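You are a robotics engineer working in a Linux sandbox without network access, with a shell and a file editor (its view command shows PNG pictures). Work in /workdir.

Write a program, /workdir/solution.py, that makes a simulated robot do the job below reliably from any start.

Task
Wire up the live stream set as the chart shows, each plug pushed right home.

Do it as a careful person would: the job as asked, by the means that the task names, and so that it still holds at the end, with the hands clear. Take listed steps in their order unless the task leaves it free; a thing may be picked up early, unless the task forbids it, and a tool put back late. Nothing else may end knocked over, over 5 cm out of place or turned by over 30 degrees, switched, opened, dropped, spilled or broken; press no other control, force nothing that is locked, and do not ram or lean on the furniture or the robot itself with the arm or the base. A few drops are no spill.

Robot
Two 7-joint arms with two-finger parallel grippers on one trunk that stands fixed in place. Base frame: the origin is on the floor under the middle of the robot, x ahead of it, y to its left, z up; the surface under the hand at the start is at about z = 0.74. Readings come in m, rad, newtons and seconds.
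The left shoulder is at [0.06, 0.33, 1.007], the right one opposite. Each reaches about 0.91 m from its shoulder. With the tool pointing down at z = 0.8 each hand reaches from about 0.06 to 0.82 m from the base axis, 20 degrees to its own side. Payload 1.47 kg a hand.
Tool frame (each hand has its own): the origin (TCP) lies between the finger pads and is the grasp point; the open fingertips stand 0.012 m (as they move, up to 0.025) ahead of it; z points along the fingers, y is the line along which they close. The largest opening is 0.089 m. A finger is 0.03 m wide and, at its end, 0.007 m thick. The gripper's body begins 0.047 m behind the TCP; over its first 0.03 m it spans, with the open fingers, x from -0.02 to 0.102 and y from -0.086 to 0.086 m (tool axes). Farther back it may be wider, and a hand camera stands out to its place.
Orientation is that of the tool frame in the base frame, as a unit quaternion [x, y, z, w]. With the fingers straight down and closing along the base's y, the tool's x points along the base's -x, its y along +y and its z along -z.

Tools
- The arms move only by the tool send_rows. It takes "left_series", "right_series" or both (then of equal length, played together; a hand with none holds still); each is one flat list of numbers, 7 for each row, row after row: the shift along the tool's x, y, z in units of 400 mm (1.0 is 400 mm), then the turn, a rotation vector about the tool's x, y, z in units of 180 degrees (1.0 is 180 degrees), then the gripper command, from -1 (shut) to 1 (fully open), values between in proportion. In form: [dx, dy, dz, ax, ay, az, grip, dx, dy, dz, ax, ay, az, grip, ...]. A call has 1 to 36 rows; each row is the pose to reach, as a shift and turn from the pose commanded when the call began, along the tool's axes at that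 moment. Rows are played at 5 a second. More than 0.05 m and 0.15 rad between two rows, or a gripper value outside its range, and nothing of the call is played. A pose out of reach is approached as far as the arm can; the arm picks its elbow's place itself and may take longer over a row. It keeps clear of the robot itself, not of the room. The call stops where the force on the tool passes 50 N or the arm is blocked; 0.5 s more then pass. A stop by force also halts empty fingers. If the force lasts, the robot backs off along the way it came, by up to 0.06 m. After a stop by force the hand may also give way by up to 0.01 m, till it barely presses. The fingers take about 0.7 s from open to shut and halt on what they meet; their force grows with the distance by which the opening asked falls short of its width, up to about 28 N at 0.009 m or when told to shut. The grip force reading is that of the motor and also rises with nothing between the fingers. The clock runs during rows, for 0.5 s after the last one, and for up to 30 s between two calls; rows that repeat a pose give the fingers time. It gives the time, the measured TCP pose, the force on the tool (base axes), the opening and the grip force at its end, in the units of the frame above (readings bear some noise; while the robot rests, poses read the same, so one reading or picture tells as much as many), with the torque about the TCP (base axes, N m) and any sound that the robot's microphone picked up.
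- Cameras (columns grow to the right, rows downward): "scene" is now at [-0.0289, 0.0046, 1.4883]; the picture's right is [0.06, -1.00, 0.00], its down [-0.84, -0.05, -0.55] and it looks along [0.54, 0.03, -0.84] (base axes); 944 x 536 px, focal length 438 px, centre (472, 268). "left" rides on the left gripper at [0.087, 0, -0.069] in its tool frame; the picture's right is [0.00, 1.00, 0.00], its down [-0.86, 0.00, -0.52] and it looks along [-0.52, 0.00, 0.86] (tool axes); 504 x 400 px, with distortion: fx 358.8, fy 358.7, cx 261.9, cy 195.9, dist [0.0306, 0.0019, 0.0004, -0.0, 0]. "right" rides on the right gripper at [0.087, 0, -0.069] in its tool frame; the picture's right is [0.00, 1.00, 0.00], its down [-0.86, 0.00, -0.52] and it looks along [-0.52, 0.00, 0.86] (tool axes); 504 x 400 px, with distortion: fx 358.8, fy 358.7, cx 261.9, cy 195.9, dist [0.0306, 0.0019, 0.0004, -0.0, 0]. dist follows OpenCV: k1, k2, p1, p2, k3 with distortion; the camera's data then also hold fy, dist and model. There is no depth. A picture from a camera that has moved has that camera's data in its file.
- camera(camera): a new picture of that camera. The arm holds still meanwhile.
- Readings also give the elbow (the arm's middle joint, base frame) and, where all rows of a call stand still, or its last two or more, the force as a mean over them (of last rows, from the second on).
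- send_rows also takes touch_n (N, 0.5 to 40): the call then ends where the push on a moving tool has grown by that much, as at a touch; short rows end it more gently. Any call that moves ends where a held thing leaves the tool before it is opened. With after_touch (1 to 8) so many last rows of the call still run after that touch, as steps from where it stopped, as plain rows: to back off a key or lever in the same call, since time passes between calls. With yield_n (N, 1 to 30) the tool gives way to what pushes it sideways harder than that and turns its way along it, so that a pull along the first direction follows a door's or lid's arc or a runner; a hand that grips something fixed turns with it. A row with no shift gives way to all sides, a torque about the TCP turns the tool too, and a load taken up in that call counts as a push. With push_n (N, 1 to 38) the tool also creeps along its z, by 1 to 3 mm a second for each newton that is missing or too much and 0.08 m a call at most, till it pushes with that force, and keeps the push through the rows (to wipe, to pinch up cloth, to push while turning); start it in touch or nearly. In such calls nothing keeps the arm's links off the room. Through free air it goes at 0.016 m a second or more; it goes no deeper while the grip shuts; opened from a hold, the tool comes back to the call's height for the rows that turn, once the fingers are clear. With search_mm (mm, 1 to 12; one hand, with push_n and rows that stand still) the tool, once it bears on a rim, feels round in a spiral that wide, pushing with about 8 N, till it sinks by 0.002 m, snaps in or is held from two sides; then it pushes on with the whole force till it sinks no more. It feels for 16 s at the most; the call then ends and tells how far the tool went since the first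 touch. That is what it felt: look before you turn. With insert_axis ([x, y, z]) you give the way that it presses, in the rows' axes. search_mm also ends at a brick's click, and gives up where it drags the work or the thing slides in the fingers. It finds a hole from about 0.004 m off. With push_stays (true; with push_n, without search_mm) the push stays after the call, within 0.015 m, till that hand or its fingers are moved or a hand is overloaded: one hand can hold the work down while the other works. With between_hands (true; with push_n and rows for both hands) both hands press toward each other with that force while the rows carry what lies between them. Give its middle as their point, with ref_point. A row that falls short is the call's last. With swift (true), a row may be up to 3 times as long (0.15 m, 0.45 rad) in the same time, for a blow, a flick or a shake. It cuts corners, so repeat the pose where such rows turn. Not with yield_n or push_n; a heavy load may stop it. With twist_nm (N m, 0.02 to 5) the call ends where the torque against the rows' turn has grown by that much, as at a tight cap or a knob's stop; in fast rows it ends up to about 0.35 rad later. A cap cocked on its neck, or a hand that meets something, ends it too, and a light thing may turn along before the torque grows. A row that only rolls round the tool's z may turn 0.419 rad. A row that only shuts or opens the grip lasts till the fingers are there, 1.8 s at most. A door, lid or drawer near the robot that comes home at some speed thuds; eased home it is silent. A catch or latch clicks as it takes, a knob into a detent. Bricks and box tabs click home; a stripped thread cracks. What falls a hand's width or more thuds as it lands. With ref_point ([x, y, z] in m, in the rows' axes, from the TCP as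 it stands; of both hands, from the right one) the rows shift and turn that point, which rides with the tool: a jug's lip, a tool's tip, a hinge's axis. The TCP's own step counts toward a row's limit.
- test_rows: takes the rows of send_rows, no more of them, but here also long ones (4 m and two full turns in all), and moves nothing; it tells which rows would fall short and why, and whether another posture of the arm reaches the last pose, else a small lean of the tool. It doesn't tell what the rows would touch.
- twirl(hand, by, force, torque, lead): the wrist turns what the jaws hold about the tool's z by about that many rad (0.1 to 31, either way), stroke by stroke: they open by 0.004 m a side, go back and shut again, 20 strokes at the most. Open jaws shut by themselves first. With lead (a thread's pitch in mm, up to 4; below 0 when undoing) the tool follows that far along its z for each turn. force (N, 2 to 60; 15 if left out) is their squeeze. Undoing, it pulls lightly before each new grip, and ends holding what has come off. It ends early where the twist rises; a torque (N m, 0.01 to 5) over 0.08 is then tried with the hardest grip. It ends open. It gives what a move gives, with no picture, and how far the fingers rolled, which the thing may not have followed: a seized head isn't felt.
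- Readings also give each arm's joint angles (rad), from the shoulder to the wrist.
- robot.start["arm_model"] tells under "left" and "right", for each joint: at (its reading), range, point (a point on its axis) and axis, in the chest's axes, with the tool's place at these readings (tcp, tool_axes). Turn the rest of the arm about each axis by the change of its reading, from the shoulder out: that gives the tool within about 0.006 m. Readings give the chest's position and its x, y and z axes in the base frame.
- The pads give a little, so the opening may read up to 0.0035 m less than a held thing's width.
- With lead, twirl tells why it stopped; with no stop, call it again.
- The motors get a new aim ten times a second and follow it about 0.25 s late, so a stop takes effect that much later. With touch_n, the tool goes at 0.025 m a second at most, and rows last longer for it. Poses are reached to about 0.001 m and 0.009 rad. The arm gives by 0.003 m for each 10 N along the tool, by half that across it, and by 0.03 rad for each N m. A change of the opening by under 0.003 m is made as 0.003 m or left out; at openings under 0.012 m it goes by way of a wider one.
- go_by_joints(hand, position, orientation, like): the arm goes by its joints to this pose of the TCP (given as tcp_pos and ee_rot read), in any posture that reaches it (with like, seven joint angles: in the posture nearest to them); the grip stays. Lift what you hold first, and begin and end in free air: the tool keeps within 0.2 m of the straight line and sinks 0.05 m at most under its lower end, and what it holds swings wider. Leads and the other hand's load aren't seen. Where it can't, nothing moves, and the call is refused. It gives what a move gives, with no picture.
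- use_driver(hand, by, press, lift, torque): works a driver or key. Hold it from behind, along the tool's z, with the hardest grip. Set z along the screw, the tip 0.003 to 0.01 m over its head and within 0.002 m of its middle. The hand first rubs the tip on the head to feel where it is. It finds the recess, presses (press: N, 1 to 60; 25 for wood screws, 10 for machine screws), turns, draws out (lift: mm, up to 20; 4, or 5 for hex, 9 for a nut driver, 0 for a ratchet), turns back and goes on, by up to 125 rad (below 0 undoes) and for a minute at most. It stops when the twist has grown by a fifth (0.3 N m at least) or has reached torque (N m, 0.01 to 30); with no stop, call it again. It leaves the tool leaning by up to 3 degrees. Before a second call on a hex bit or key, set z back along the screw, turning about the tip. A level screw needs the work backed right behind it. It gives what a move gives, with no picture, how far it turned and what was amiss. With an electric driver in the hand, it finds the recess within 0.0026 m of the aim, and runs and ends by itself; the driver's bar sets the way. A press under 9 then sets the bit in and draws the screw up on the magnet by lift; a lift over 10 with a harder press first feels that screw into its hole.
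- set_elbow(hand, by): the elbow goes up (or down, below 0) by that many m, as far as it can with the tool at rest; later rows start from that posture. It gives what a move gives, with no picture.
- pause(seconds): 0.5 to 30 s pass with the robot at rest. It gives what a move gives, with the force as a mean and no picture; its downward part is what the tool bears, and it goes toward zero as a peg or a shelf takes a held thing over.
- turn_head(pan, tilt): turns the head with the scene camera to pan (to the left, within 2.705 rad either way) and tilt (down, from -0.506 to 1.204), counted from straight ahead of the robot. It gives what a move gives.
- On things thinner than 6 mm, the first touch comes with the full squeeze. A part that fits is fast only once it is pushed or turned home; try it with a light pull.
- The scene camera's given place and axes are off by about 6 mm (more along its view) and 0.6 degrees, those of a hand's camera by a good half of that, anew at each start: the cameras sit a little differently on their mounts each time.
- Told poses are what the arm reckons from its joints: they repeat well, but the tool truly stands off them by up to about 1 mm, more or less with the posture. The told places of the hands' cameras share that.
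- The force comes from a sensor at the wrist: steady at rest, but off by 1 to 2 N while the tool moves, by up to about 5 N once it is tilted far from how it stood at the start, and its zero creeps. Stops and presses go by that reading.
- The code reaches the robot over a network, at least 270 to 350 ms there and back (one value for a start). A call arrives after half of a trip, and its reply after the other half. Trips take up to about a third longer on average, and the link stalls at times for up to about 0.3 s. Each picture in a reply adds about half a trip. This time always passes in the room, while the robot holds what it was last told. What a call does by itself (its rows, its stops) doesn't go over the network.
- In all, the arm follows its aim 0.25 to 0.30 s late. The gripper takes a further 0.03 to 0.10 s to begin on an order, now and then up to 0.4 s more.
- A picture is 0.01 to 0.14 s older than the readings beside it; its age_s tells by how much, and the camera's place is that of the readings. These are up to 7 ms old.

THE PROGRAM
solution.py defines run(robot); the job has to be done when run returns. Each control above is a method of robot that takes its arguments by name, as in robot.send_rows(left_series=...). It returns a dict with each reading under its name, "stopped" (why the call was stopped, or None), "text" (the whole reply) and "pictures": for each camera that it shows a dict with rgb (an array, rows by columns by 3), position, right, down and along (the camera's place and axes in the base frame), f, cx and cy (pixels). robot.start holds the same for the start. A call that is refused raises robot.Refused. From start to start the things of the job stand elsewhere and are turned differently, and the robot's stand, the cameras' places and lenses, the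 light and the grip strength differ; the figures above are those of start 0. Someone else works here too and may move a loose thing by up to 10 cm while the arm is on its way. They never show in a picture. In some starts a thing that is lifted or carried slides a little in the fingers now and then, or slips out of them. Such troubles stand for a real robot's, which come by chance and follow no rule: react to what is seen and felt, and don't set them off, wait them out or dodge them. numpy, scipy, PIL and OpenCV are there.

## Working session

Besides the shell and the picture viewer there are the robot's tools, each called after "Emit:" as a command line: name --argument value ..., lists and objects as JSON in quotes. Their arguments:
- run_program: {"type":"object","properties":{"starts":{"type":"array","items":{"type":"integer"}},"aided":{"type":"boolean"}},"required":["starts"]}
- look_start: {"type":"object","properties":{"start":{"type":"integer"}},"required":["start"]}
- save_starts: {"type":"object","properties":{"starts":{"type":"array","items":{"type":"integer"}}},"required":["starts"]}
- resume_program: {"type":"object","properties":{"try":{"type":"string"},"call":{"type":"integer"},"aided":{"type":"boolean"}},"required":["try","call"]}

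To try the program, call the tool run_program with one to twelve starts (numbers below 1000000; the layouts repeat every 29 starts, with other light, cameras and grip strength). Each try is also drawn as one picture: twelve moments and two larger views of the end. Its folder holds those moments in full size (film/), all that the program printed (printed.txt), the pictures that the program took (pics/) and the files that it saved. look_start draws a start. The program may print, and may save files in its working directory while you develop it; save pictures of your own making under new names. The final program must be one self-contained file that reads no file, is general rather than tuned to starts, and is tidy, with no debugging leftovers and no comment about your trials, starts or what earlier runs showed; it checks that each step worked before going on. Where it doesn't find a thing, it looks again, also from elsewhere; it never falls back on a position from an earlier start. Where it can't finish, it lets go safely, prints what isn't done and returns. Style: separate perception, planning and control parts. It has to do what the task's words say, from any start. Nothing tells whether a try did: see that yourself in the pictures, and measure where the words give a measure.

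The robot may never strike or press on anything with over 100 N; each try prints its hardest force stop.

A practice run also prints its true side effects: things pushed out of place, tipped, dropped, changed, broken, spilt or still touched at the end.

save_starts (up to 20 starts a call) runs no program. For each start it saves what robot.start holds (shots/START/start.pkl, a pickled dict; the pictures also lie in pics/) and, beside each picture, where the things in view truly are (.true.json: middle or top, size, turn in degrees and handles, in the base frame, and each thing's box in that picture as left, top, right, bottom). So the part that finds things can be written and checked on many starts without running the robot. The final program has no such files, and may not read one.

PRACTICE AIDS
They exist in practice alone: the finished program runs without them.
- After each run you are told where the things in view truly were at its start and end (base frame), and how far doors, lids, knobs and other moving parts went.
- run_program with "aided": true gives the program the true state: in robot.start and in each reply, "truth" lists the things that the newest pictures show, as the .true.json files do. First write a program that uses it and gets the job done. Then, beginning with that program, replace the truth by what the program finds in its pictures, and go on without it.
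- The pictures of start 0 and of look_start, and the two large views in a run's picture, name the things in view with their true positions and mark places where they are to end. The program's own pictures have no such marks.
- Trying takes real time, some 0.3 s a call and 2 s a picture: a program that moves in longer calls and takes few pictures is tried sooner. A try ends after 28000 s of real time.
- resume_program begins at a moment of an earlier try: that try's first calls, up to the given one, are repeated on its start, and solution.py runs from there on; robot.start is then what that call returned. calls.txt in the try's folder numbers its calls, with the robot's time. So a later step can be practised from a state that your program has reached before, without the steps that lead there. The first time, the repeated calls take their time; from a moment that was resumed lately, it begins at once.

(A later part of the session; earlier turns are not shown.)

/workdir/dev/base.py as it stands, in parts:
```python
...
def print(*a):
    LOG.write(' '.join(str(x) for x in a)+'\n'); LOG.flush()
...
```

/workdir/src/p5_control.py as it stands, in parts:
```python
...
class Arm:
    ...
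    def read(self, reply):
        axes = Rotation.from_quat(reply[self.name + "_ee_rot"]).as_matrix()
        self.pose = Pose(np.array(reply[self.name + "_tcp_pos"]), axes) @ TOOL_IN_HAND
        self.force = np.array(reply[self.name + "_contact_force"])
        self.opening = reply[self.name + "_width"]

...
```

```bash
cd /workdir && cat > dev/hp.py <<'E'
import sys,glob,re
rows=[]
for d in sorted(glob.glob(f'/workdir/runs/{int(sys.argv[1]):03d}_*')):
    L=open(d+'/log.txt').read().splitlines(); cur=None
    for i,l in enumerate(L):
        if l.startswith('NEXT'): cur=dict(s=d.split('start')[-1],link=l[5:].replace('lead to ',''),held=[],n=0,t=0,meas={}); rows.append(cur)
        if l.startswith('inspect'): cur=None
        if cur is None: continue
        m=re.match(r'  measure (.*) (\S+) \[(.*)\] \[(.*)\]',l)
        if m: cur['meas'][m[1]]=(m[3].split(', ')[2],m[4])
        m=re.match(r'  examined (.*?) \[',l)
        if m: cur['kind']=m[1]
        m=re.match(r'  grasp .* (left|right) \w+ cost.*angles \[(.*?)\]',l)
        if m: cur['arm']=m[1][0]; cur['lean']=m[2].split(', ')[1]
        m=re.match(r'  held (\S+) \[(.*)\] \[(.*)\]',l)
        if m: cur['held'].append((m[2],m[3]))
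        if l.startswith('  touch'): cur['t']+=1
        if l.startswith('  watch'): cur['n']+=1; cur['snap']='True' in l.split('snap')[-1]
for r in sorted([r for r in rows if r['t']],key=lambda r:r['kind']):
    if len(sys.argv)>2 and r['kind'] not in sys.argv[2:]: continue
    print(r['s'],r['link'][:18].ljust(18),r['arm'],r['lean'],'meas',r['meas'][r['kind']],'held',r['held'][0],'near',r['held'][2],'t',r['t'],'n',r['n'],'' if r.get('snap') else 'FAIL')
E
python3 dev/hp.py 17 | tr -d "'" 
```

```text
0 blue charger PHONE r 0.0 meas (0.5, -2.1, -0.1, -0.0) held (0.7, -0.1, -0.0, -0.0, -3.2, -0.5) near (0.2, -0.0, -0.0, 0.0, 0.6, 0.6) t 1 n 4 
0 red charger SOUND  l 0.0 meas (0.7, -1.3, 0.2, 0.0) held (0.3, -0.1, -0.0, 0.0, -1.4, -0.3) near (-0.2, 0.2, -0.0, -0.0, -3.1, 0.3) t 1 n 2 
1 blue charger PHONE r 0.0 meas (1.0, 2.7, -0.1, -0.1) held (1.9, -0.2, 0.0, 0.0, -4.3, -0.4) near (0.2, 0.1, -0.0, -0.0, -0.2, 0.5) t 8 n 2 
1 red charger SOUND  l 0.0 meas (-0.1, 3.5, 1.9, 0.1) held (1.1, -0.3, -0.0, 0.0, -2.6, -0.2) near (-0.1, -0.3, -0.0, -0.0, 0.4, -0.5) t 1 n 2 
2 red charger SOUND  r 0.0 meas (-0.3, 2.7, -0.4, 0.0) held (0.5, 0.1, -0.0, 0.0, -3.0, -0.1) near (-0.1, -0.3, -0.0, 0.0, -0.8, 0.1) t 1 n 2 
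2 blue charger PHONE r 0.0 meas (-0.4, 1.5, 0.6, 0.0) held (0.5, -0.2, -0.0, -0.0, -4.3, -0.3) near (0.5, -0.1, -0.0, -0.0, 0.2, 0.1) t 1 n 3 
3 blue charger PHONE r 0.0 meas (-0.3, 1.3, 2.0, 0.0) held (0.3, -0.1, -0.0, 0.0, -0.2, -0.2) near (0.5, 0.2, -0.0, 0.0, -1.9, 0.1) t 2 n 3 
3 red charger SOUND  r 0.0 meas (0.7, 2.6, 1.2, 0.1) held (1.5, -0.1, -0.0, 0.0, -1.5, -0.2) near (-0.2, 0.1, -0.0, -0.0, -1.9, -0.0) t 3 n 4 
4 red charger SOUND  r 0.0 meas (-0.2, 5.5, 2.1, 0.5) held (0.0, -0.6, 0.0, -0.0, -2.6, -0.2) near (0.1, 0.1, -0.0, -0.0, 0.4, -0.4) t 1 n 4 
4 blue charger PHONE r 0.0 meas (0.3, 2.3, 3.1, -0.0) held (1.1, -0.3, -0.0, -0.0, -2.0, -0.2) near (0.7, -0.2, -0.0, -0.0, -1.1, -0.2) t 1 n 3 
5 red charger SOUND  l -8.0 meas (-0.2, -0.5, 1.0, 0.0) held (0.0, -0.2, -0.0, 0.0, -2.7, -0.3) near (0.6, 0.1, -0.0, 0.0, -0.0, 0.2) t 3 n 3 
5 blue charger PHONE r -8.0 meas (0.1, 0.8, 0.4, -0.0) held (0.9, -0.2, -0.0, -0.0, -3.2, -0.4) near (0.2, 0.5, 0.0, -0.0, 0.3, 0.9) t 1 n 5 
7 red charger SOUND  l 0.0 meas (1.2, -1.6, 0.3, -0.2) held (2.1, -0.3, 0.0, -0.0, -3.6, -0.2) near (-0.3, 0.2, -0.0, -0.0, -1.9, -0.1) t 1 n 2 
7 blue charger PHONE r -8.0 meas (0.6, -2.1, 0.6, -0.1) held (2.2, 0.0, -0.0, -0.0, -3.9, 0.1) near (0.7, -0.2, -0.0, -0.0, -0.3, -0.0) t 1 n 3 
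8 red charger SOUND  l -8.0 meas (0.8, 0.8, 1.2, -0.1) held (1.4, -0.3, 0.0, 0.0, -2.1, -0.3) near (0.2, 0.0, 0.0, -0.0, -3.8, 0.3) t 1 n 8 FAIL
8 blue charger PHONE r -15.0 meas (0.5, -2.3, 3.1, -0.6) held (8.8, 0.1, 0.0, -0.0, -3.0, 0.2) near (0.6, -0.8, -0.0, -0.0, 1.2, -0.1) t 6 n 8 FAIL
0 blue phone dock PO r 0.0 meas (0.1, -4.2, 0.1, 0.0) held (0.2, -0.3, 0.0, 0.0, 0.7, -0.9) near (-0.3, 0.3, -0.0, 0.0, -0.3, 0.5) t 1 n 2 
0 red mixer POWER    l 0.0 meas (0.7, -1.8, 0.7, 0.0) held (-0.5, -0.1, -0.0, 0.0, -0.3, -0.1) near (0.8, -0.2, -0.0, 0.0, -0.3, -0.1) t 1 n 3 
1 blue phone dock PO r 0.0 meas (0.4, 4.4, 0.5, 0.0) held (0.1, -0.4, -0.0, 0.0, 0.3, -0.5) near (0.4, 0.1, -0.0, 0.0, -1.2, 0.0) t 1 n 2 
2 blue phone dock PO r 0.0 meas (-0.6, 3.5, 0.8, 0.1) held (-0.5, -0.6, -0.0, 0.0, 0.5, -0.7) near (0.4, 0.2, -0.0, 0.0, -3.0, 0.0) t 1 n 2 
2 red mixer POWER    l 0.0 meas (0.5, 0.4, 0.3, -0.0) held (1.7, -0.5, -0.0, 0.0, -1.5, -0.1) near (-0.7, -0.1, -0.0, 0.0, 0.7, -0.4) t 1 n 3 
3 blue phone dock PO r 0.0 meas (-0.6, 1.3, 1.1, -0.0) held (0.4, -0.1, -0.0, 0.0, 1.3, -0.2) near (0.3, 0.1, -0.0, 0.0, 0.7, 0.1) t 1 n 5 
3 red mixer POWER    l 0.0 meas (0.1, 1.8, 2.1, -0.6) held (0.6, -0.1, -0.0, 0.0, 0.2, -0.3) near (0.1, -0.2, -0.0, -0.0, 0.6, 0.1) t 1 n 2 
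4 blue phone dock PO r 0.0 meas (0.7, -3.8, -0.8, -0.3) held (1.1, 0.0, -0.0, -0.0, -0.0, -0.2) near (-0.4, -0.2, -0.0, -0.0, 0.2, -0.2) t 1 n 4 
4 red mixer POWER    l -8.0 meas (-0.6, -0.6, 0.4, 0.0) held (1.7, -0.0, -0.0, -0.0, -0.6, 0.1) near (-0.3, -0.2, -0.0, -0.0, 2.6, 0.1) t 1 n 2 
5 red mixer POWER    l 0.0 meas (-0.1, -2.8, 5.0, -1.1) held (0.6, -0.1, -0.0, 0.0, 1.0, 0.3) near (-1.0, -0.2, -0.0, 0.0, 1.1, -0.5) t 1 n 3 
5 blue phone dock PO r 0.0 meas (-0.5, -2.7, 0.3, 0.1) held (-0.6, -0.4, -0.0, -0.0, 1.5, -0.4) near (0.3, 0.3, -0.0, -0.0, -0.9, 0.1) t 2 n 8 FAIL
7 blue phone dock PO r 0.0 meas (0.2, -2.2, 1.1, -0.1) held (-0.1, -0.2, -0.0, 0.0, 0.4, 0.3) near (0.6, -0.1, -0.0, 0.0, -1.0, -0.7) t 1 n 3 
7 red mixer POWER    l 0.0 meas (0.6, 0.5, 0.6, -0.0) held (1.0, -0.1, -0.0, -0.0, -0.2, 0.2) near (-0.0, 0.4, -0.0, -0.0, 0.4, 0.3) t 1 n 2 
8 blue phone dock PO r 0.0 meas (-0.3, -1.9, 1.6, 0.5) held (0.1, -0.6, -0.0, 0.0, -1.2, -0.3) near (-0.7, 0.2, -0.0, -0.0, 1.5, 0.1) t 1 n 3 
8 red mixer POWER    l -8.0 meas (-0.5, 1.4, 0.1, -0.0) held (1.2, -0.2, -0.0, 0.0, -1.8, 0.4) near (-0.3, 0.4, -0.0, 0.0, -0.6, -0.3) t 1 n 6 
0 yellow charger LAM r 0.0 meas (0.3, 0.0, 1.9, 0.0) held (-0.2, -0.5, -0.0, -0.0, 1.5, -0.3) near (-0.0, 0.4, -0.0, 0.0, -0.0, 0.3) t 1 n 2 
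0 yellow ring light  r 0.0 meas (-0.4, -0.0, 1.2, 0.4) held (0.4, -0.3, -0.0, -0.0, 0.5, -0.4) near (0.6, -0.1, -0.0, -0.0, -0.7, 0.1) t 1 n 1 
1 yellow charger LAM r 0.0 meas (0.3, 0.0, 0.6, 0.1) held (0.8, -0.3, -0.0, -0.0, -0.6, -0.4) near (1.8, -0.1, 0.0, -0.0, -2.4, 0.1) t 1 n 1 
1 yellow ring light  r 0.0 meas (0.7, -0.0, 1.0, 0.3) held (-0.1, -0.1, -0.0, -0.0, 0.7, -0.4) near (-0.1, 0.1, -0.0, -0.0, -0.9, -0.1) t 1 n 1 
2 yellow charger LAM r 0.0 meas (-0.4, -0.0, 0.6, 0.0) held (-0.4, 0.1, -0.0, 0.0, 0.6, 0.3) near (0.7, 0.1, 0.0, 0.0, -0.5, 0.0) t 1 n 2 
2 yellow ring light  r 0.0 meas (0.2, -0.0, 1.3, 0.4) held (-0.5, -0.0, -0.0, 0.0, 0.6, 0.2) near (0.4, 0.3, -0.0, 0.0, 0.3, 0.2) t 1 n 1 
3 yellow charger LAM r 0.0 meas (0.4, -0.0, 1.2, 0.2) held (0.2, 0.0, -0.0, 0.0, 1.2, 0.0) near (1.2, 0.4, 0.0, 0.0, -0.9, 0.3) t 1 n 2 
3 yellow ring light  r 0.0 meas (0.3, 0.0, 0.5, 0.1) held (0.0, -0.0, -0.0, -0.0, 0.3, -0.4) near (0.6, 0.3, -0.0, 0.0, 0.7, 0.3) t 1 n 2 
4 yellow ring light  r 0.0 meas (0.2, 0.0, 1.0, 0.2) held (0.3, -0.3, -0.0, -0.0, 0.1, 0.0) near (-0.0, 0.1, -0.0, 0.0, -0.0, 0.0) t 1 n 2 
4 yellow charger LAM r 0.0 meas (1.2, 0.0, 5.0, -1.9) held (0.1, 0.3, -0.0, -0.0, 2.5, 0.1) near (0.4, -0.8, -0.0, -0.0, 0.6, -0.1) t 1 n 2 
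5 yellow charger LAM r 0.0 meas (-0.1, -0.0, 0.6, -0.1) held (-0.1, -0.1, -0.0, -0.0, -0.1, -0.3) near (0.2, 0.3, -0.0, -0.0, 0.8, 0.2) t 1 n 1 
5 yellow ring light  r 0.0 meas (0.2, -0.0, 0.8, 0.2) held (-0.2, 0.1, -0.0, -0.0, 1.1, -0.3) near (0.1, -0.2, -0.0, -0.0, -0.9, 0.2) t 1 n 1 
7 yellow charger LAM r -8.0 meas (-0.3, -0.0, 0.7, -0.0) held (0.8, -0.3, -0.0, -0.0, -0.8, -0.3) near (-0.1, -0.1, -0.0, -0.0, 0.4, 0.0) t 1 n 1 
7 yellow ring light  r 0.0 meas (-0.3, -0.0, 0.9, 0.3) held (-1.0, -0.2, -0.0, 0.0, 0.9, 0.0) near (-0.1, -0.4, -0.0, -0.0, -0.3, -0.4) t 1 n 1 
8 yellow charger LAM r -8.0 meas (-0.1, 0.0, 1.2, -0.2) held (0.4, 0.3, -0.0, 0.0, 0.3, 0.2) near (-0.4, -0.1, 0.0, -0.0, 1.4, 0.1) t 1 n 1 
8 yellow ring light  r 0.0 meas (-0.1, 0.0, 1.1, 0.4) held (-0.7, -0.4, -0.0, -0.0, 0.2, -0.2) near (-0.2, 0.2, -0.0, 0.0, 0.5, -0.1) t 1 n 2 
0 purple mixer MIC   l 0.0 meas (0.0, -0.0, 1.2, 0.1) held (0.3, 0.2, 0.0, 0.0, -0.1, -0.1) near (0.8, -0.1, 0.0, -0.0, -1.4, -0.0) t 1 n 2 
0 purple microphone  l 0.0 meas (0.5, -0.0, 1.2, -0.1) held (1.0, -0.0, -0.0, -0.0, -0.9, -0.0) near (-0.5, -0.0, -0.0, -0.0, 1.2, 0.0) t 1 n 4 
1 purple mixer MIC   l 0.0 meas (-1.3, -0.0, 1.5, 0.1) held (-0.5, -0.0, -0.0, -0.0, 2.1, -0.1) near (1.9, -0.2, 0.0, -0.0, -1.3, 0.1) t 1 n 9 
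1 purple microphone  l 0.0 meas (-0.8, -0.0, 1.1, -0.1) held (-1.6, 0.0, -0.0, -0.0, 2.7, 0.1) near (-0.7, -0.2, -0.0, 0.0, 1.0, -0.2) t 1 n 5 
2 purple mixer MIC   l 0.0 meas (-0.1, 0.0, 0.7, 0.0) held (0.3, -0.6, 0.0, -0.0, -1.1, -0.4) near (0.6, 0.4, 0.0, -0.0, 0.5, 0.2) t 1 n 3 
2 purple microphone  l 0.0 meas (0.1, -0.0, 0.9, -0.1) held (-0.4, -0.2, -0.0, -0.0, -0.5, 0.1) near (0.0, 0.2, -0.0, -0.0, 0.4, 0.3) t 1 n 3 
3 purple mixer MIC   l 0.0 meas (0.0, 0.0, 1.6, -0.1) held (1.3, -0.4, -0.0, -0.0, -0.3, -0.1) near (-0.0, 0.4, -0.0, 0.0, 0.8, 0.1) t 1 n 4 
3 purple microphone  l 0.0 meas (0.5, 0.0, 1.6, -0.2) held (0.6, -0.1, -0.0, -0.0, 0.6, -0.1) near (-1.0, -0.1, -0.0, 0.0, 2.5, 0.0) t 1 n 8 
4 purple mixer MIC   l 0.0 meas (-0.6, 0.0, 1.5, -0.0) held (0.1, -0.5, -0.0, -0.0, -0.6, -0.2) near (0.1, 0.2, -0.0, -0.0, 0.7, 0.2) t 1 n 3 
4 purple microphone  l 0.0 meas (-0.5, 0.0, 1.3, -0.2) held (0.9, -0.1, -0.0, -0.0, -1.0, -0.2) near (-0.2, -0.2, -0.0, -0.0, 1.0, 0.2) t 1 n 4 
5 purple mixer MIC   l 0.0 meas (-0.1, 0.0, 0.6, 0.0) held (1.0, 0.1, 0.0, 0.0, -1.0, -0.1) near (0.4, -0.2, 0.0, -0.0, -1.3, 0.0) t 1 n 2 
5 purple microphone  l 0.0 meas (0.0, 0.0, 0.5, -0.0) held (-0.3, -0.1, -0.0, -0.0, 0.5, -0.0) near (0.6, -0.2, -0.0, -0.0, -0.6, -0.5) t 1 n 7 
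7 purple mixer MIC   l 0.0 meas (-0.0, -0.0, 1.4, -0.1) held (0.9, 0.0, -0.0, -0.0, -0.6, -0.0) near (1.2, -0.2, 0.0, 0.0, -1.4, 0.3) t 1 n 2 
7 purple microphone  l 0.0 meas (-0.0, -0.0, 1.5, -0.2) held (1.5, -0.0, -0.0, -0.0, 0.4, -0.2) near (-0.3, -0.1, -0.0, -0.0, 0.1, -0.0) t 1 n 3 
8 purple mixer MIC   l 0.0 meas (0.2, -0.0, 1.3, -0.0) held (0.3, -0.3, -0.0, -0.0, -0.0, -0.1) near (0.3, 0.2, 0.0, -0.0, 0.2, 0.2) t 1 n 3 
8 purple microphone  l 0.0 meas (0.5, -0.0, 1.1, 0.2) held (0.4, -0.4, -0.0, -0.0, -0.7, -0.4) near (-0.0, -0.2, -0.0, -0.0, -0.2, 0.1) t 1 n 2 
0 green mixer LIVE   l 0.0 meas (-0.0, 0.0, 1.6, -0.1) held (-0.8, 0.3, -0.0, -0.0, 0.9, 0.1) near (1.2, -0.2, -0.0, -0.0, -1.3, 0.0) t 1 n 3 
0 green phone dock A r -8.0 meas (-0.2, -0.0, 2.8, 0.4) held (-0.2, -0.2, -0.0, -0.0, -0.3, -0.1) near (0.5, -0.0, -0.0, 0.0, 2.0, 0.0) t 1 n 7 
1 green phone dock A r 0.0 meas (-0.3, 0.0, 1.4, 0.0) held (0.1, 0.0, -0.0, -0.0, 0.2, -0.5) near (0.8, -0.0, -0.0, -0.0, -0.9, -0.0) t 1 n 1 
1 green mixer LIVE   l 0.0 meas (-0.5, -0.0, 2.7, -0.9) held (-0.6, 0.6, -0.0, 0.0, 2.5, 0.8) near (-0.3, -0.7, -0.0, -0.0, 1.7, -0.6) t 1 n 6 FAIL
2 green mixer LIVE   l 0.0 meas (0.4, -0.0, 2.6, 0.5) held (0.2, -0.3, -0.0, 0.0, 1.7, 0.4) near (0.6, 0.0, -0.0, -0.0, -0.8, -0.6) t 1 n 1 
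2 green phone dock A r 0.0 meas (-0.2, 0.0, 3.9, 0.5) held (-0.8, 0.0, -0.0, -0.0, 2.7, -0.1) near (0.7, -0.2, -0.0, -0.0, -0.5, -0.2) t 1 n 4 
3 green mixer LIVE   l 0.0 meas (0.8, 0.0, 3.0, -0.8) held (1.8, -0.1, -0.0, 0.0, -0.9, 0.1) near (1.1, -0.1, 0.0, -0.0, 0.2, 0.1) t 1 n 1 
3 green phone dock A r 0.0 meas (2.0, -0.0, 10.4, 4.5) held (1.6, -0.1, -0.0, -0.0, -1.8, -0.3) near (-1.1, 0.1, -0.0, 0.0, 0.8, -0.2) t 1 n 1 
4 green phone dock A r 0.0 meas (0.0, 0.0, 2.3, -0.0) held (-0.4, -0.4, -0.0, -0.0, 0.3, -0.0) near (0.1, 0.3, -0.0, 0.0, 0.1, 0.1) t 1 n 3 
4 green mixer LIVE   r 0.0 meas (0.0, 0.0, 2.1, -0.4) held (-0.1, -0.0, -0.0, 0.0, -0.3, -0.1) near (0.5, -0.1, -0.0, 0.0, 1.0, 0.3) t 1 n 7 FAIL
5 green mixer LIVE   l 0.0 meas (-0.8, 0.0, 0.9, 0.1) held (-0.9, -0.0, -0.0, -0.0, 1.1, -0.1) near (0.7, -0.0, -0.0, -0.0, 0.2, 0.2) t 1 n 3 
5 green phone dock A r 0.0 meas (-0.8, 0.0, 0.5, 0.1) held (-1.3, 0.2, -0.0, -0.0, 3.0, -0.4) near (0.7, -0.5, -0.0, -0.0, -1.9, 0.1) t 1 n 8 FAIL
7 green phone dock A r 0.0 meas (1.3, 0.0, 10.3, 2.2) held (0.0, -0.5, -0.0, -0.0, -1.9, -0.2) near (0.7, 0.0, -0.0, -0.0, -0.5, -0.1) t 1 n 2 
7 green mixer LIVE   l 0.0 meas (0.6, 0.0, 1.6, -0.5) held (0.2, 0.0, -0.0, 0.0, 1.4, -0.3) near (0.7, 0.3, -0.0, -0.0, -1.2, 0.1) t 1 n 1 
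8 green mixer LIVE   l 0.0 meas (-0.2, 0.0, 2.2, -0.1) held (-0.1, -0.4, -0.0, -0.0, 1.5, -0.4) near (0.5, 0.3, -0.0, -0.0, -1.2, 0.2) t 1 n 8 FAIL
8 green phone dock A r 0.0 meas (-0.4, -0.0, 1.0, 0.3) held (-0.7, -0.3, -0.0, -0.0, 1.5, -0.1) near (0.0, 0.0, -0.0, -0.0, 0.8, -0.6) t 1 n 2 
```

```bash
cd /workdir && cat > dev/comp.py <<'E'
import sys,glob,re,numpy as np
np.set_printoptions(suppress=True,precision=2,linewidth=200)
from scipy.spatial.transform import Rotation as R
rows=[]
for d in sorted(glob.glob(f'/workdir/runs/{int(sys.argv[1]):03d}_*')):
    L=open(d+'/log.txt').read().splitlines(); last=None; F0=None
    for l in L:
        m=re.match(r'      \. (\w) \S+ \[(.*?)\] \[(.*?)\] err \[(.*?)\] \S+ F \[(.*?)\] w (\S+) ?(.*)',l)
        if m: last=(m[1],*[np.array(eval(m[i])) for i in (2,3,4,5)],m[7])
        if l.startswith('  watch') and 'reach' not in last[-1]:
            h,p,a,e,F,_=last; s=1 if h=='l' else -1
            A=R.from_euler('ZYX',a,degrees=True).as_matrix()
            r=p[:2]-[60,330*s]; az=np.arctan2(r[1],r[0]); B=R.from_euler('z',az).as_matrix()
            mir=np.array([1,s,1])
            rows.append(np.r_[B.T@A@e*mir,B.T@A@F*mir,np.linalg.norm(r),s])
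X=np.array(rows); print(len(X))
for s in (1,-1):
  for lo,hi in ((0,600),(600,670),(670,800)):
    k=(X[:,6]>lo)&(X[:,6]<hi)&(X[:,7]==s)
    if k.sum()<8: continue
    C,*_=np.linalg.lstsq(np.c_[X[k,3:6],np.ones(k.sum())],X[k,:3],rcond=None)
    print(s,lo,hi,k.sum(),'res',(np.c_[X[k,3:6],np.ones(k.sum())]@C-X[k,:3]).std(axis=0),'Fmean',X[k,3:6].mean(0),'emean',X[k,:3].mean(0)); print(C.T)
E
python3 dev/comp.py 17
```

```text
412
1 0 600 44 res [0.64 1.02 0.27] Fmean [-8.89 -1.74  3.04] emean [-4.45 -1.09 -0.15]
[[ 0.32  0.07 -0.   -1.52]
 [-0.15  0.54 -0.52  0.09]
 [ 0.08  0.03  0.21  0.01]]
1 600 670 114 res [0.75 0.97 0.44] Fmean [-7.13 -3.49  2.4 ] emean [-2.88 -2.98  0.12]
[[ 0.36 -0.    0.06 -0.45]
 [-0.01  0.77  0.   -0.38]
 [ 0.02  0.09 -0.04  0.66]]
1 670 800 93 res [0.57 1.28 0.66] Fmean [-4.12 -3.63  0.92] emean [-1.42 -2.82 -0.18]
[[ 0.4  -0.05  0.19 -0.13]
 [ 0.22  0.94  0.2   1.31]
 [ 0.08 -0.1   0.31 -0.52]]
-1 0 600 62 res [0.95 0.82 0.4 ] Fmean [-9.28 -1.28  3.37] emean [-4.71 -2.09 -0.04]
[[ 0.36  0.14  0.16 -1.72]
 [ 0.11  0.93  0.22 -0.59]
 [-0.02  0.07  0.02 -0.17]]
-1 600 670 49 res [0.83 0.7  0.36] Fmean [-7.56 -2.05  1.45] emean [-3.39 -1.67 -0.07]
[[ 0.48 -0.07  0.3  -0.34]
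 [ 0.07  0.65  0.04  0.17]
 [ 0.03 -0.    0.13 -0.03]]
-1 670 800 50 res [2.25 0.57 0.52] Fmean [-5.45 -3.51  0.65] emean [-2.97 -3.02 -0.07]
[[ 0.55  0.63  0.24  2.05]
 [ 0.01  0.73 -0.11 -0.32]
 [-0.03 -0.08 -0.03 -0.48]]
```

```bash
cd /workdir && sed -n 51,135p runs/017_start1/log.txt | grep -v "gap fit\|^  creep\|rank\|loose" | cut -c1-150 | head -70; head -12 runs/017_start1/log.txt | grep calib
```

```text
NEXT blue lead to charger PHONE
      . r 62.3 [569.1, -2.0, 861.4] [0.0, 0.3, 0.0] err [-0.9, 0.0, 0.4] 0.3 F [0.3, 0.2, -0.4] w 88.9 
      view 8 right
      . r 65.1 [641.2, 44.1, 851.1] [0.0, 0.0, 0.1] err [0.2, 0.1, 0.1] 0.1 F [0.1, -0.5, -0.3] w 88.9 
      view 9 right
      . r 67.7 [641.0, -46.2, 851.5] [0.1, -0.5, 0.1] err [0.0, -0.2, 0.5] 0.5 F [0.3, -0.6, -0.2] w 88.9 
      view 10 right
  measure USB-C 0.49 [-1.3, 0.1, 2.9] [-0.1, 2.1, -0.2]
  measure USB-A 0.66 [-0.3, -0.1, 1.0] [2.7, -0.1, -0.1]
  examined USB-A [608.7, -1.1, 745.1] -17.6 rough off [-0.7, -0.9, -0.0]
  grasp blue lead to charger PHONE right firm cost 1.0 open 28.0 angles [-17.6, 0.0, 0.0] hold [20.0, 0.0, -21.4] place None
      . r 72.0 [604.4, 0.3, 791.4] [-17.6, 0.1, -0.2] err [-0.4, -0.0, -0.1] 0.3 F [0.1, 0.0, -0.1] w 27.6 
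      . r 74.3 [604.7, 0.3, 766.1] [-17.6, 0.1, 0.2] err [-0.1, 0.1, -0.4] 0.3 F [0.6, -0.1, -0.3] w 27.6 
      . r 76.0 [604.6, 0.6, 766.2] [-17.6, 0.1, 0.2] err [-0.3, 0.3, -0.3] 0.3 F [0.5, -0.2, -0.2] w 17.8 
  width 17.8 z -0.3
      view 11 right
  held 0.53 [1.9, -0.2, 0.0] [0.0, -4.3, -0.4]
      . r 79.2 [620.2, -66.9, 847.3] [-5.4, 4.3, 0.1] err [0.3, 0.3, 0.3] 0.2 F [0.2, -0.3, -0.7] w 17.8 
      view 12 right
  sight (673.1, -22.4, -6.0) (675.0, -22.1, -6.1)
  held 0.58 [-0.1, 0.3, -0.0] [0.0, 0.0, 0.4]
      . r 82.7 [640.4, -18.6, 796.3] [-5.8, 4.4, 0.1] err [-0.4, -0.2, -0.4] 0.2 F [-0.3, -0.2, -0.2] w 17.8 
      view 13 right
  held 0.55 [0.2, 0.1, -0.0] [-0.0, -0.2, 0.5]
      . r 84.9 [647.5, -18.4, 796.8] [-5.8, 4.3, 0.1] err [-7.4, 0.8, -0.4] 0.2 F [-0.4, -0.0, 0.1] w 17.8 [('stopped', "stopped in row 4 (right hand)
  touch [0.0, 0.0] depth 0.6 at [-7.4, 0.7, 0.1]
      . r 86.6 [641.3, -19.3, 797.7] [-5.4, 4.3, -0.4] err [0.5, -0.8, -0.4] 0.6 F [-0.1, -0.7, -0.6] w 17.8 
      view 14 right
  held 0.57 [-0.1, -0.1, -0.0] [-0.0, -0.2, 0.2]
      . r 88.9 [647.8, -18.8, 797.5] [-5.7, 4.5, 0.1] err [-7.0, 0.4, -1.2] 0.2 F [0.9, -0.3, -1.8] w 17.8 [('stopped', "stopped in row 4 (right hand)
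  touch [0.0, 1.5] depth 0.8 at [-7.2, 0.4, 0.8]
      . r 90.6 [640.5, -18.5, 795.7] [-5.7, 4.5, 0.1] err [-0.4, -0.1, 0.5] 0.2 F [-0.1, 0.1, -0.2] w 17.8 
      view 15 right
  held 0.58 [-0.1, -0.1, -0.0] [-0.0, -0.1, -0.0]
      . r 92.8 [647.8, -19.5, 796.8] [-5.8, 3.8, 0.2] err [-7.1, -0.3, 1.1] 0.5 F [0.1, -0.6, 1.4] w 17.8 [('stopped', "stopped in row 4 (right hand):
  touch [0.0, -1.5] depth 1.2 at [-6.8, -0.3, 0.3]
      . r 94.6 [641.0, -16.9, 795.2] [-5.4, 4.7, -0.1] err [0.1, 0.0, -1.5] 0.5 F [0.3, -0.2, -0.2] w 17.8 
      view 16 right
  held 0.51 [0.5, 0.3, -0.0] [-0.0, -0.9, -0.1]
      . r 97.1 [648.3, -16.7, 795.6] [-5.9, 4.4, -0.1] err [-6.7, 1.1, -1.6] 0.2 F [-0.3, -0.5, -0.5] w 17.8 [('stopped', "stopped in row 4 (right han
  touch [1.5, 0.0] depth 1.2 at [-6.8, 2.4, -1.1]
      . r 98.7 [639.9, -20.4, 797.8] [-5.8, 3.9, 0.0] err [-0.9, -0.6, 1.1] 0.4 F [0.2, 0.1, -0.7] w 17.8 
      view 17 right
  held 0.54 [0.4, 0.1, -0.0] [-0.0, -0.7, 0.4]
      . r 101.0 [647.5, -20.7, 797.3] [-5.7, 4.5, -0.1] err [-7.2, 0.0, 0.1] 0.2 F [-0.2, 0.3, -0.1] w 17.8 [('stopped', "stopped in row 4 (right hand
  touch [-1.5, 0.0] depth 0.7 at [-7.3, -1.6, 0.6]
      . r 102.7 [641.3, -18.9, 799.1] [-5.7, 4.3, 0.1] err [0.5, -0.4, -0.5] 0.1 F [0.2, -0.2, -0.3] w 17.8 
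      view 18 right
  held 0.53 [-0.1, 0.3, -0.0] [-0.0, -0.6, 0.1]
      . r 105.1 [648.0, -19.0, 799.3] [-5.7, 4.3, 0.1] err [-6.8, 0.3, -0.9] 0.1 F [-0.3, -0.3, -0.6] w 17.8 [('stopped', "stopped in row 4 (right han
  touch [0.0, 3.0] depth 1.1 at [-6.9, 0.2, 2.6]
      . r 106.8 [641.0, -16.6, 798.5] [-5.7, 4.3, 0.1] err [-0.1, 0.0, 0.0] 0.1 F [0.7, 0.4, -0.2] w 17.8 
      view 19 right
  held 0.56 [0.0, 0.2, -0.0] [-0.0, -0.5, 0.5]
      . r 109.2 [648.4, -16.7, 798.2] [-5.5, 4.5, 0.0] err [-6.7, 0.8, -0.8] 0.3 F [-1.0, 0.2, -0.2] w 17.8 [('stopped', "stopped in row 4 (right hand
  touch [1.8, 1.8] depth 1.2 at [-6.8, 2.6, 1.5]
      . r 111.0 [640.6, -21.1, 799.1] [-5.6, 4.5, 0.0] err [-0.1, -0.9, 0.6] 0.2 F [0.4, 0.0, -0.6] w 17.8 
      view 20 right
  held 0.53 [-0.3, 0.2, -0.0] [-0.0, -0.1, 0.1]
      . r 113.4 [649.6, -20.6, 797.2] [-5.5, 4.2, 0.0] err [-5.0, 0.6, -1.7] 0.2 F [0.7, 0.7, -1.0] w 17.8 [('stopped', "stopped in row 4 (right hand)
  touch [-1.8, 1.8] depth 2.9 at [-5.1, -1.1, 0.5]
      . r 119.2 [652.8, -20.6, 797.0] [-5.9, 4.4, 0.0] err [-2.3, 0.3, -0.4] 0.4 F [-2.4, 2.1, -4.6] w 17.8 
      view 21 right
  watch creep [0.5, -0.4] (675.5, -22.5, -6.1) felt 2.5 seen 1.8 snap False
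      . r 125.5 [657.4, -20.7, 796.6] [-5.6, 4.5, -0.2] err [-3.0, 0.7, -0.8] 0.3 F [-4.4, 0.9, -3.4] w 17.8 [('heard', 'snap')]
      . r 128.2 [659.5, -20.5, 796.3] [-5.9, 4.2, -0.1] err [-3.8, 1.2, -1.2] 0.4 F [-6.6, 1.2, -2.4] w 17.8 
      view 22 right
  watch creep [3.1, 1.5] (678.1, -20.6, -6.1) felt -1.8 seen -1.8 snap True
      . r 130.1 [659.4, -20.4, 796.2] [-6.1, 4.0, 0.0] err [-0.1, 0.1, -0.1] 0.3 F [1.7, 2.8, -4.6] w 17.8 
      . r 132.7 [659.4, -20.4, 796.2] [-6.2, 4.1, 0.0] err [-0.1, 0.1, -0.1] 0.4 F [-0.1, -0.0, 0.1] w 30.1 
calibrate left [0.5, 1.4, -0.5] [146.7876  147.75049 129.07812]
calibrate right [0.1, -2.1, -2.2] [176.97266 172.30078 156.07617]
```

```bash
cd /workdir && ls src dev && wc -l src/* && cat src/p0*.py
```

```text
dev:
ba.py
base.py
build.py
camu.py
comp.py
devs.pkl
dl.py
e1.py
e10.py
e11.py
e12.py
e2.py
e3.py
e4.py
e5.py
e6.py
e7.py
e8.py
e9.py
face.py
fing.py
hooks.py
hp.py
ins.py
insp.py
ld.py
ld2.py
lib.py
mont.py
t1.py
t10.py
t11.py
t12.py
t13.py
t14.py
t15.py
t16.py
t2.py
t3.py
t4.py
t5.py
t6.py
t7.py
t8.py
t9.py
txt.py
v1.py
vg.py
vv.py

src:
p0_models.py
p1_camera.py
p2_devices.py
p3_plugs.py
p4_planning.py
p5_control.py
  229 src/p0_models.py
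  176 src/p1_camera.py
  284 src/p2_devices.py
  216 src/p3_plugs.py
  249 src/p4_planning.py
  564 src/p5_control.py
 1718 total
"""Wire up the live stream set as its chart shows, each plug pushed right home.

The file has four parts: models (what the things look like), perception
(pictures in, poses out), planning (geometry only) and control (robot moves).
Lengths are in metres and angles in radians unless a name says otherwise.
"""
from collections import Counter
from dataclasses import dataclass, replace
from functools import cached_property, lru_cache
from itertools import permutations, product

import cv2
import numpy as np
from PIL import Image, ImageDraw, ImageFont
from scipy.ndimage import map_coordinates
from scipy.optimize import least_squares
from scipy.spatial.transform import Rotation

# =============================================================================
# Models
# =============================================================================

MM = 1e-3
DEG = np.pi / 180
UP = np.array([0.0, 0.0, 1.0])
TABLE_Z = 0.74
HANDS = ("left", "right")
SIDE = {"left": 1.0, "right": -1.0}

MAX_OPENING = 0.089
FINGER_LENGTH = 0.025        # from the TCP to the tips of nearly shut fingers
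FINGER_WIDTH = 0.030
FINGER_THICKNESS = 0.007
FINGER_END = {0.089: 9.63 * MM, 0.040: 21.51 * MM, 0.015: 22.5 * MM}   # as seen, along tool z, by opening
# A finger and its linkage as boxes, in mm: across its width, out from its pad, back from its end.
FINGER_BOXES = (((-16, 16), (0, 7.5), (0, 40)), ((-8, 8), (0, 14.5), (11, 50)),
                ((-8, 9), (4, 23), (46, 60)), ((-8, 8), (6, 34), (60, 80)))


@dataclass(frozen=True)
class PlugKind:
    """A plug's shape. Its frame sits at the shoulder, x along the pin, z up."""
    name: str
    length: float
    width: float
    height: float
    rounding: float
    pin_length: float
    pin_width: float
    pin_height: float

    @property
    def is_round(self):
        return self.width == self.height


JACK = PlugKind("jack", *np.array([35.0, 15.0, 15.0, 0.2, 30.0, 6.35, 6.35]) * MM)
MINI_JACK = PlugKind("mini jack", *np.array([27.3, 12.0, 12.0, 0.2, 14.0, 3.5, 3.5]) * MM)
BARREL = PlugKind("barrel", *np.array([29.0, 13.0, 13.0, 0.2, 9.5, 5.5, 5.5]) * MM)
USB_A = PlugKind("USB-A", *np.array([31.6, 18.0, 10.2, 2.4, 8.0, 12.0, 4.5]) * MM)
USB_C = PlugKind("USB-C", *np.array([27.4, 14.0, 9.6, 2.3, 6.0, 8.3, 2.5]) * MM)
SLEEVE_LENGTH = 11 * MM      # strain relief behind a plug's body
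SLEEVE_RADII = (4.1 * MM, 2.9 * MM)
CORD_WIDTH, CORD_LENGTH = 4 * MM, 0.38
LEAD_COLOURS = {"purple": (0.71, 0.50, 1.0), "red": (1.0, 0.34, 0.31), "green": (0.45, 1.0, 0.63),
                "blue": (0.30, 0.54, 1.0), "yellow": (1.0, 0.84, 0.22)}


@dataclass(frozen=True)
class Socket:
    label: str
    kind: PlugKind
    offset: float            # to the right of the front's middle
    label_size: tuple        # width and height of its lettering, in mm


@dataclass(frozen=True)
class DeviceKind:
    name: str
    width: float
    depth: float
    tower: tuple             # width and height of what stands on its base
    name_width_mm: float
    colour: tuple            # of the front, relative to the table top
    sockets: tuple

    def socket(self, label):
        return next(s for s in self.sockets if s.label == label)


DEVICES = {d.name: d for d in (
    DeviceKind("microphone", 0.100, 0.11, (0.06, 0.25), 72.6, (0.98, 0.77, 0.76), (
        Socket("OUT", JACK, 0.0, (26.7, 8.9)),)),
    DeviceKind("mixer", 0.185, 0.12, (0.185, 0.08), 33.6, (0.25, 0.25, 0.26), (
        Socket("MIC", JACK, -66 * MM, (22.3, 9.1)),
        Socket("EAR", MINI_JACK, -22 * MM, (26.0, 9.1)),
        Socket("POWER", USB_C, 22 * MM, (33.1, 6.7)),
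        Socket("LIVE", MINI_JACK, 66 * MM, (27.5, 9.1)))),
    DeviceKind("charger", 0.145, 0.12, (0.0, 0.0), 53.4, (0.71, 0.72, 0.75), (
        Socket("SOUND", USB_A, -46 * MM, (34.6, 7.0)),
        Socket("PHONE", USB_A, 0.0, (33.8, 7.0)),
        Socket("LAMP", BARREL, 46 * MM, (33.7, 8.5)))),
    DeviceKind("phone dock", 0.110, 0.12, (0.09, 0.21), 72.3, (0.86, 0.84, 0.83), (
        Socket("AUDIO", MINI_JACK, -24 * MM, (34.7, 7.7)),
        Socket("POWER", USB_C, 24 * MM, (33.1, 6.7)))),
    DeviceKind("ring light", 0.110, 0.13, (0.20, 0.38), 61.1, (0.48, 0.71, 0.70), (
        Socket("POWER", BARREL, 0.0, (33.1, 6.7)),)),
)}
FRONT_BOTTOM, FRONT_TOP = 5.2 * MM, 65 * MM      # heights above the table
NAME_HEIGHT, SOCKET_HEIGHT, LABEL_HEIGHT = 12.6 * MM, 34 * MM, 53.8 * MM
PLATE_SIZE = (22.4 * MM, 17 * MM)
HOLE_MARGIN = 0.6 * MM
TOWER_SETBACK = 40 * MM


@dataclass(frozen=True)
class Link:
    """One end of a lead, and the socket that it belongs in."""
    lead: str
    device: str
    label: str

    @property
    def kind(self):
        return DEVICES[self.device].socket(self.label).kind

    def __str__(self):
        return f"{self.lead} lead to {self.device} {self.label}"


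# The chart. Short spans and inner ends come first, so that the wiring stays out of the hands' way.
CHART = (Link("purple", "mixer", "MIC"), Link("purple", "microphone", "OUT"),
         Link("red", "charger", "SOUND"), Link("red", "mixer", "POWER"),
         Link("blue", "charger", "PHONE"), Link("blue", "phone dock", "POWER"),
         Link("yellow", "charger", "LAMP"), Link("yellow", "ring light", "POWER"),
         Link("green", "mixer", "LIVE"), Link("green", "phone dock", "AUDIO"))


def unit(vector):
    return vector / np.linalg.norm(vector, axis=-1, keepdims=True)


def wrap(angle):
    return (angle + np.pi) % (2 * np.pi) - np.pi


def heading(yaw):
    return np.array([np.cos(yaw), np.sin(yaw), 0.0])


def turn(yaw=0.0, pitch=0.0, roll=0.0):
    """Rotation matrix; a positive pitch dips the x axis."""
    return Rotation.from_euler("ZYX", [yaw, pitch, roll]).as_matrix()


def box_corners(*ranges):
    return np.stack(np.meshgrid(*ranges), axis=-1).reshape(-1, 3)


@dataclass(frozen=True, eq=False)
class Pose:
    """A frame: its origin and its axes (the columns)."""
    pos: np.ndarray
    axes: np.ndarray

    def __matmul__(self, other):
        return Pose(self.to_outer(other.pos), self.axes @ other.axes)

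    def inverse(self):
        return Pose(-self.pos @ self.axes, self.axes.T)

    def to_outer(self, points):
        return self.pos + np.asarray(points) @ self.axes.T

    def to_inner(self, points):
        return (np.asarray(points) - self.pos) @ self.axes

    def shifted(self, step):
        return Pose(self.pos + step, self.axes)

    def ahead(self, distance, left=0.0, up=0.0):
        return Pose(self.to_outer([distance, left, up]), self.axes)

    def nudged(self, change):
        """Shifted and turned by six numbers along its own axes."""
        return self @ Pose(np.asarray(change[:3], float), Rotation.from_rotvec(change[3:]).as_matrix())

    def change_to(self, other):
        """The six numbers that nudge this pose onto the other."""
        return np.r_[self.to_inner(other.pos), Rotation.from_matrix(self.axes.T @ other.axes).as_rotvec()]

    @property
    def yaw(self):
        return float(np.arctan2(self.axes[1, 0], self.axes[0, 0]))


@dataclass(frozen=True, eq=False)
class Device:
    """A device on the table: the middle of its front and the way into it."""
    kind: DeviceKind
    x: float
    y: float
    yaw: float

    def front_point(self, right, height):
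        right, height = np.broadcast_arrays(right, height)
        return (np.array([self.x, self.y, TABLE_Z]) + right[..., None] * heading(self.yaw - np.pi / 2)
                + height[..., None] * UP)

    def seat(self, label):
        """The pose of a plug that is right home in this socket."""
        return Pose(self.front_point(self.kind.socket(label).offset, SOCKET_HEIGHT), turn(self.yaw))

    @cached_property
    def frame(self):
        return Pose(self.front_point(0.0, 0.0), turn(self.yaw))

    def boxes(self):
        """The base and what stands on it, each as its lowest and highest corner in the device's frame."""
        kind = self.kind
        return np.array([[(0.0, -kind.width / 2, 0.0), (kind.depth, kind.width / 2, FRONT_TOP)],
                         [(TOWER_SETBACK, -kind.tower[0] / 2, 0.0), (kind.depth, kind.tower[0] / 2, kind.tower[1])]])

    def distance(self, points):
        """How far the nearest of some points is from the device."""
        local = self.frame.to_inner(points)
        return min(np.linalg.norm(local - np.clip(local, low, high), axis=-1).min() for low, high in self.boxes())
```

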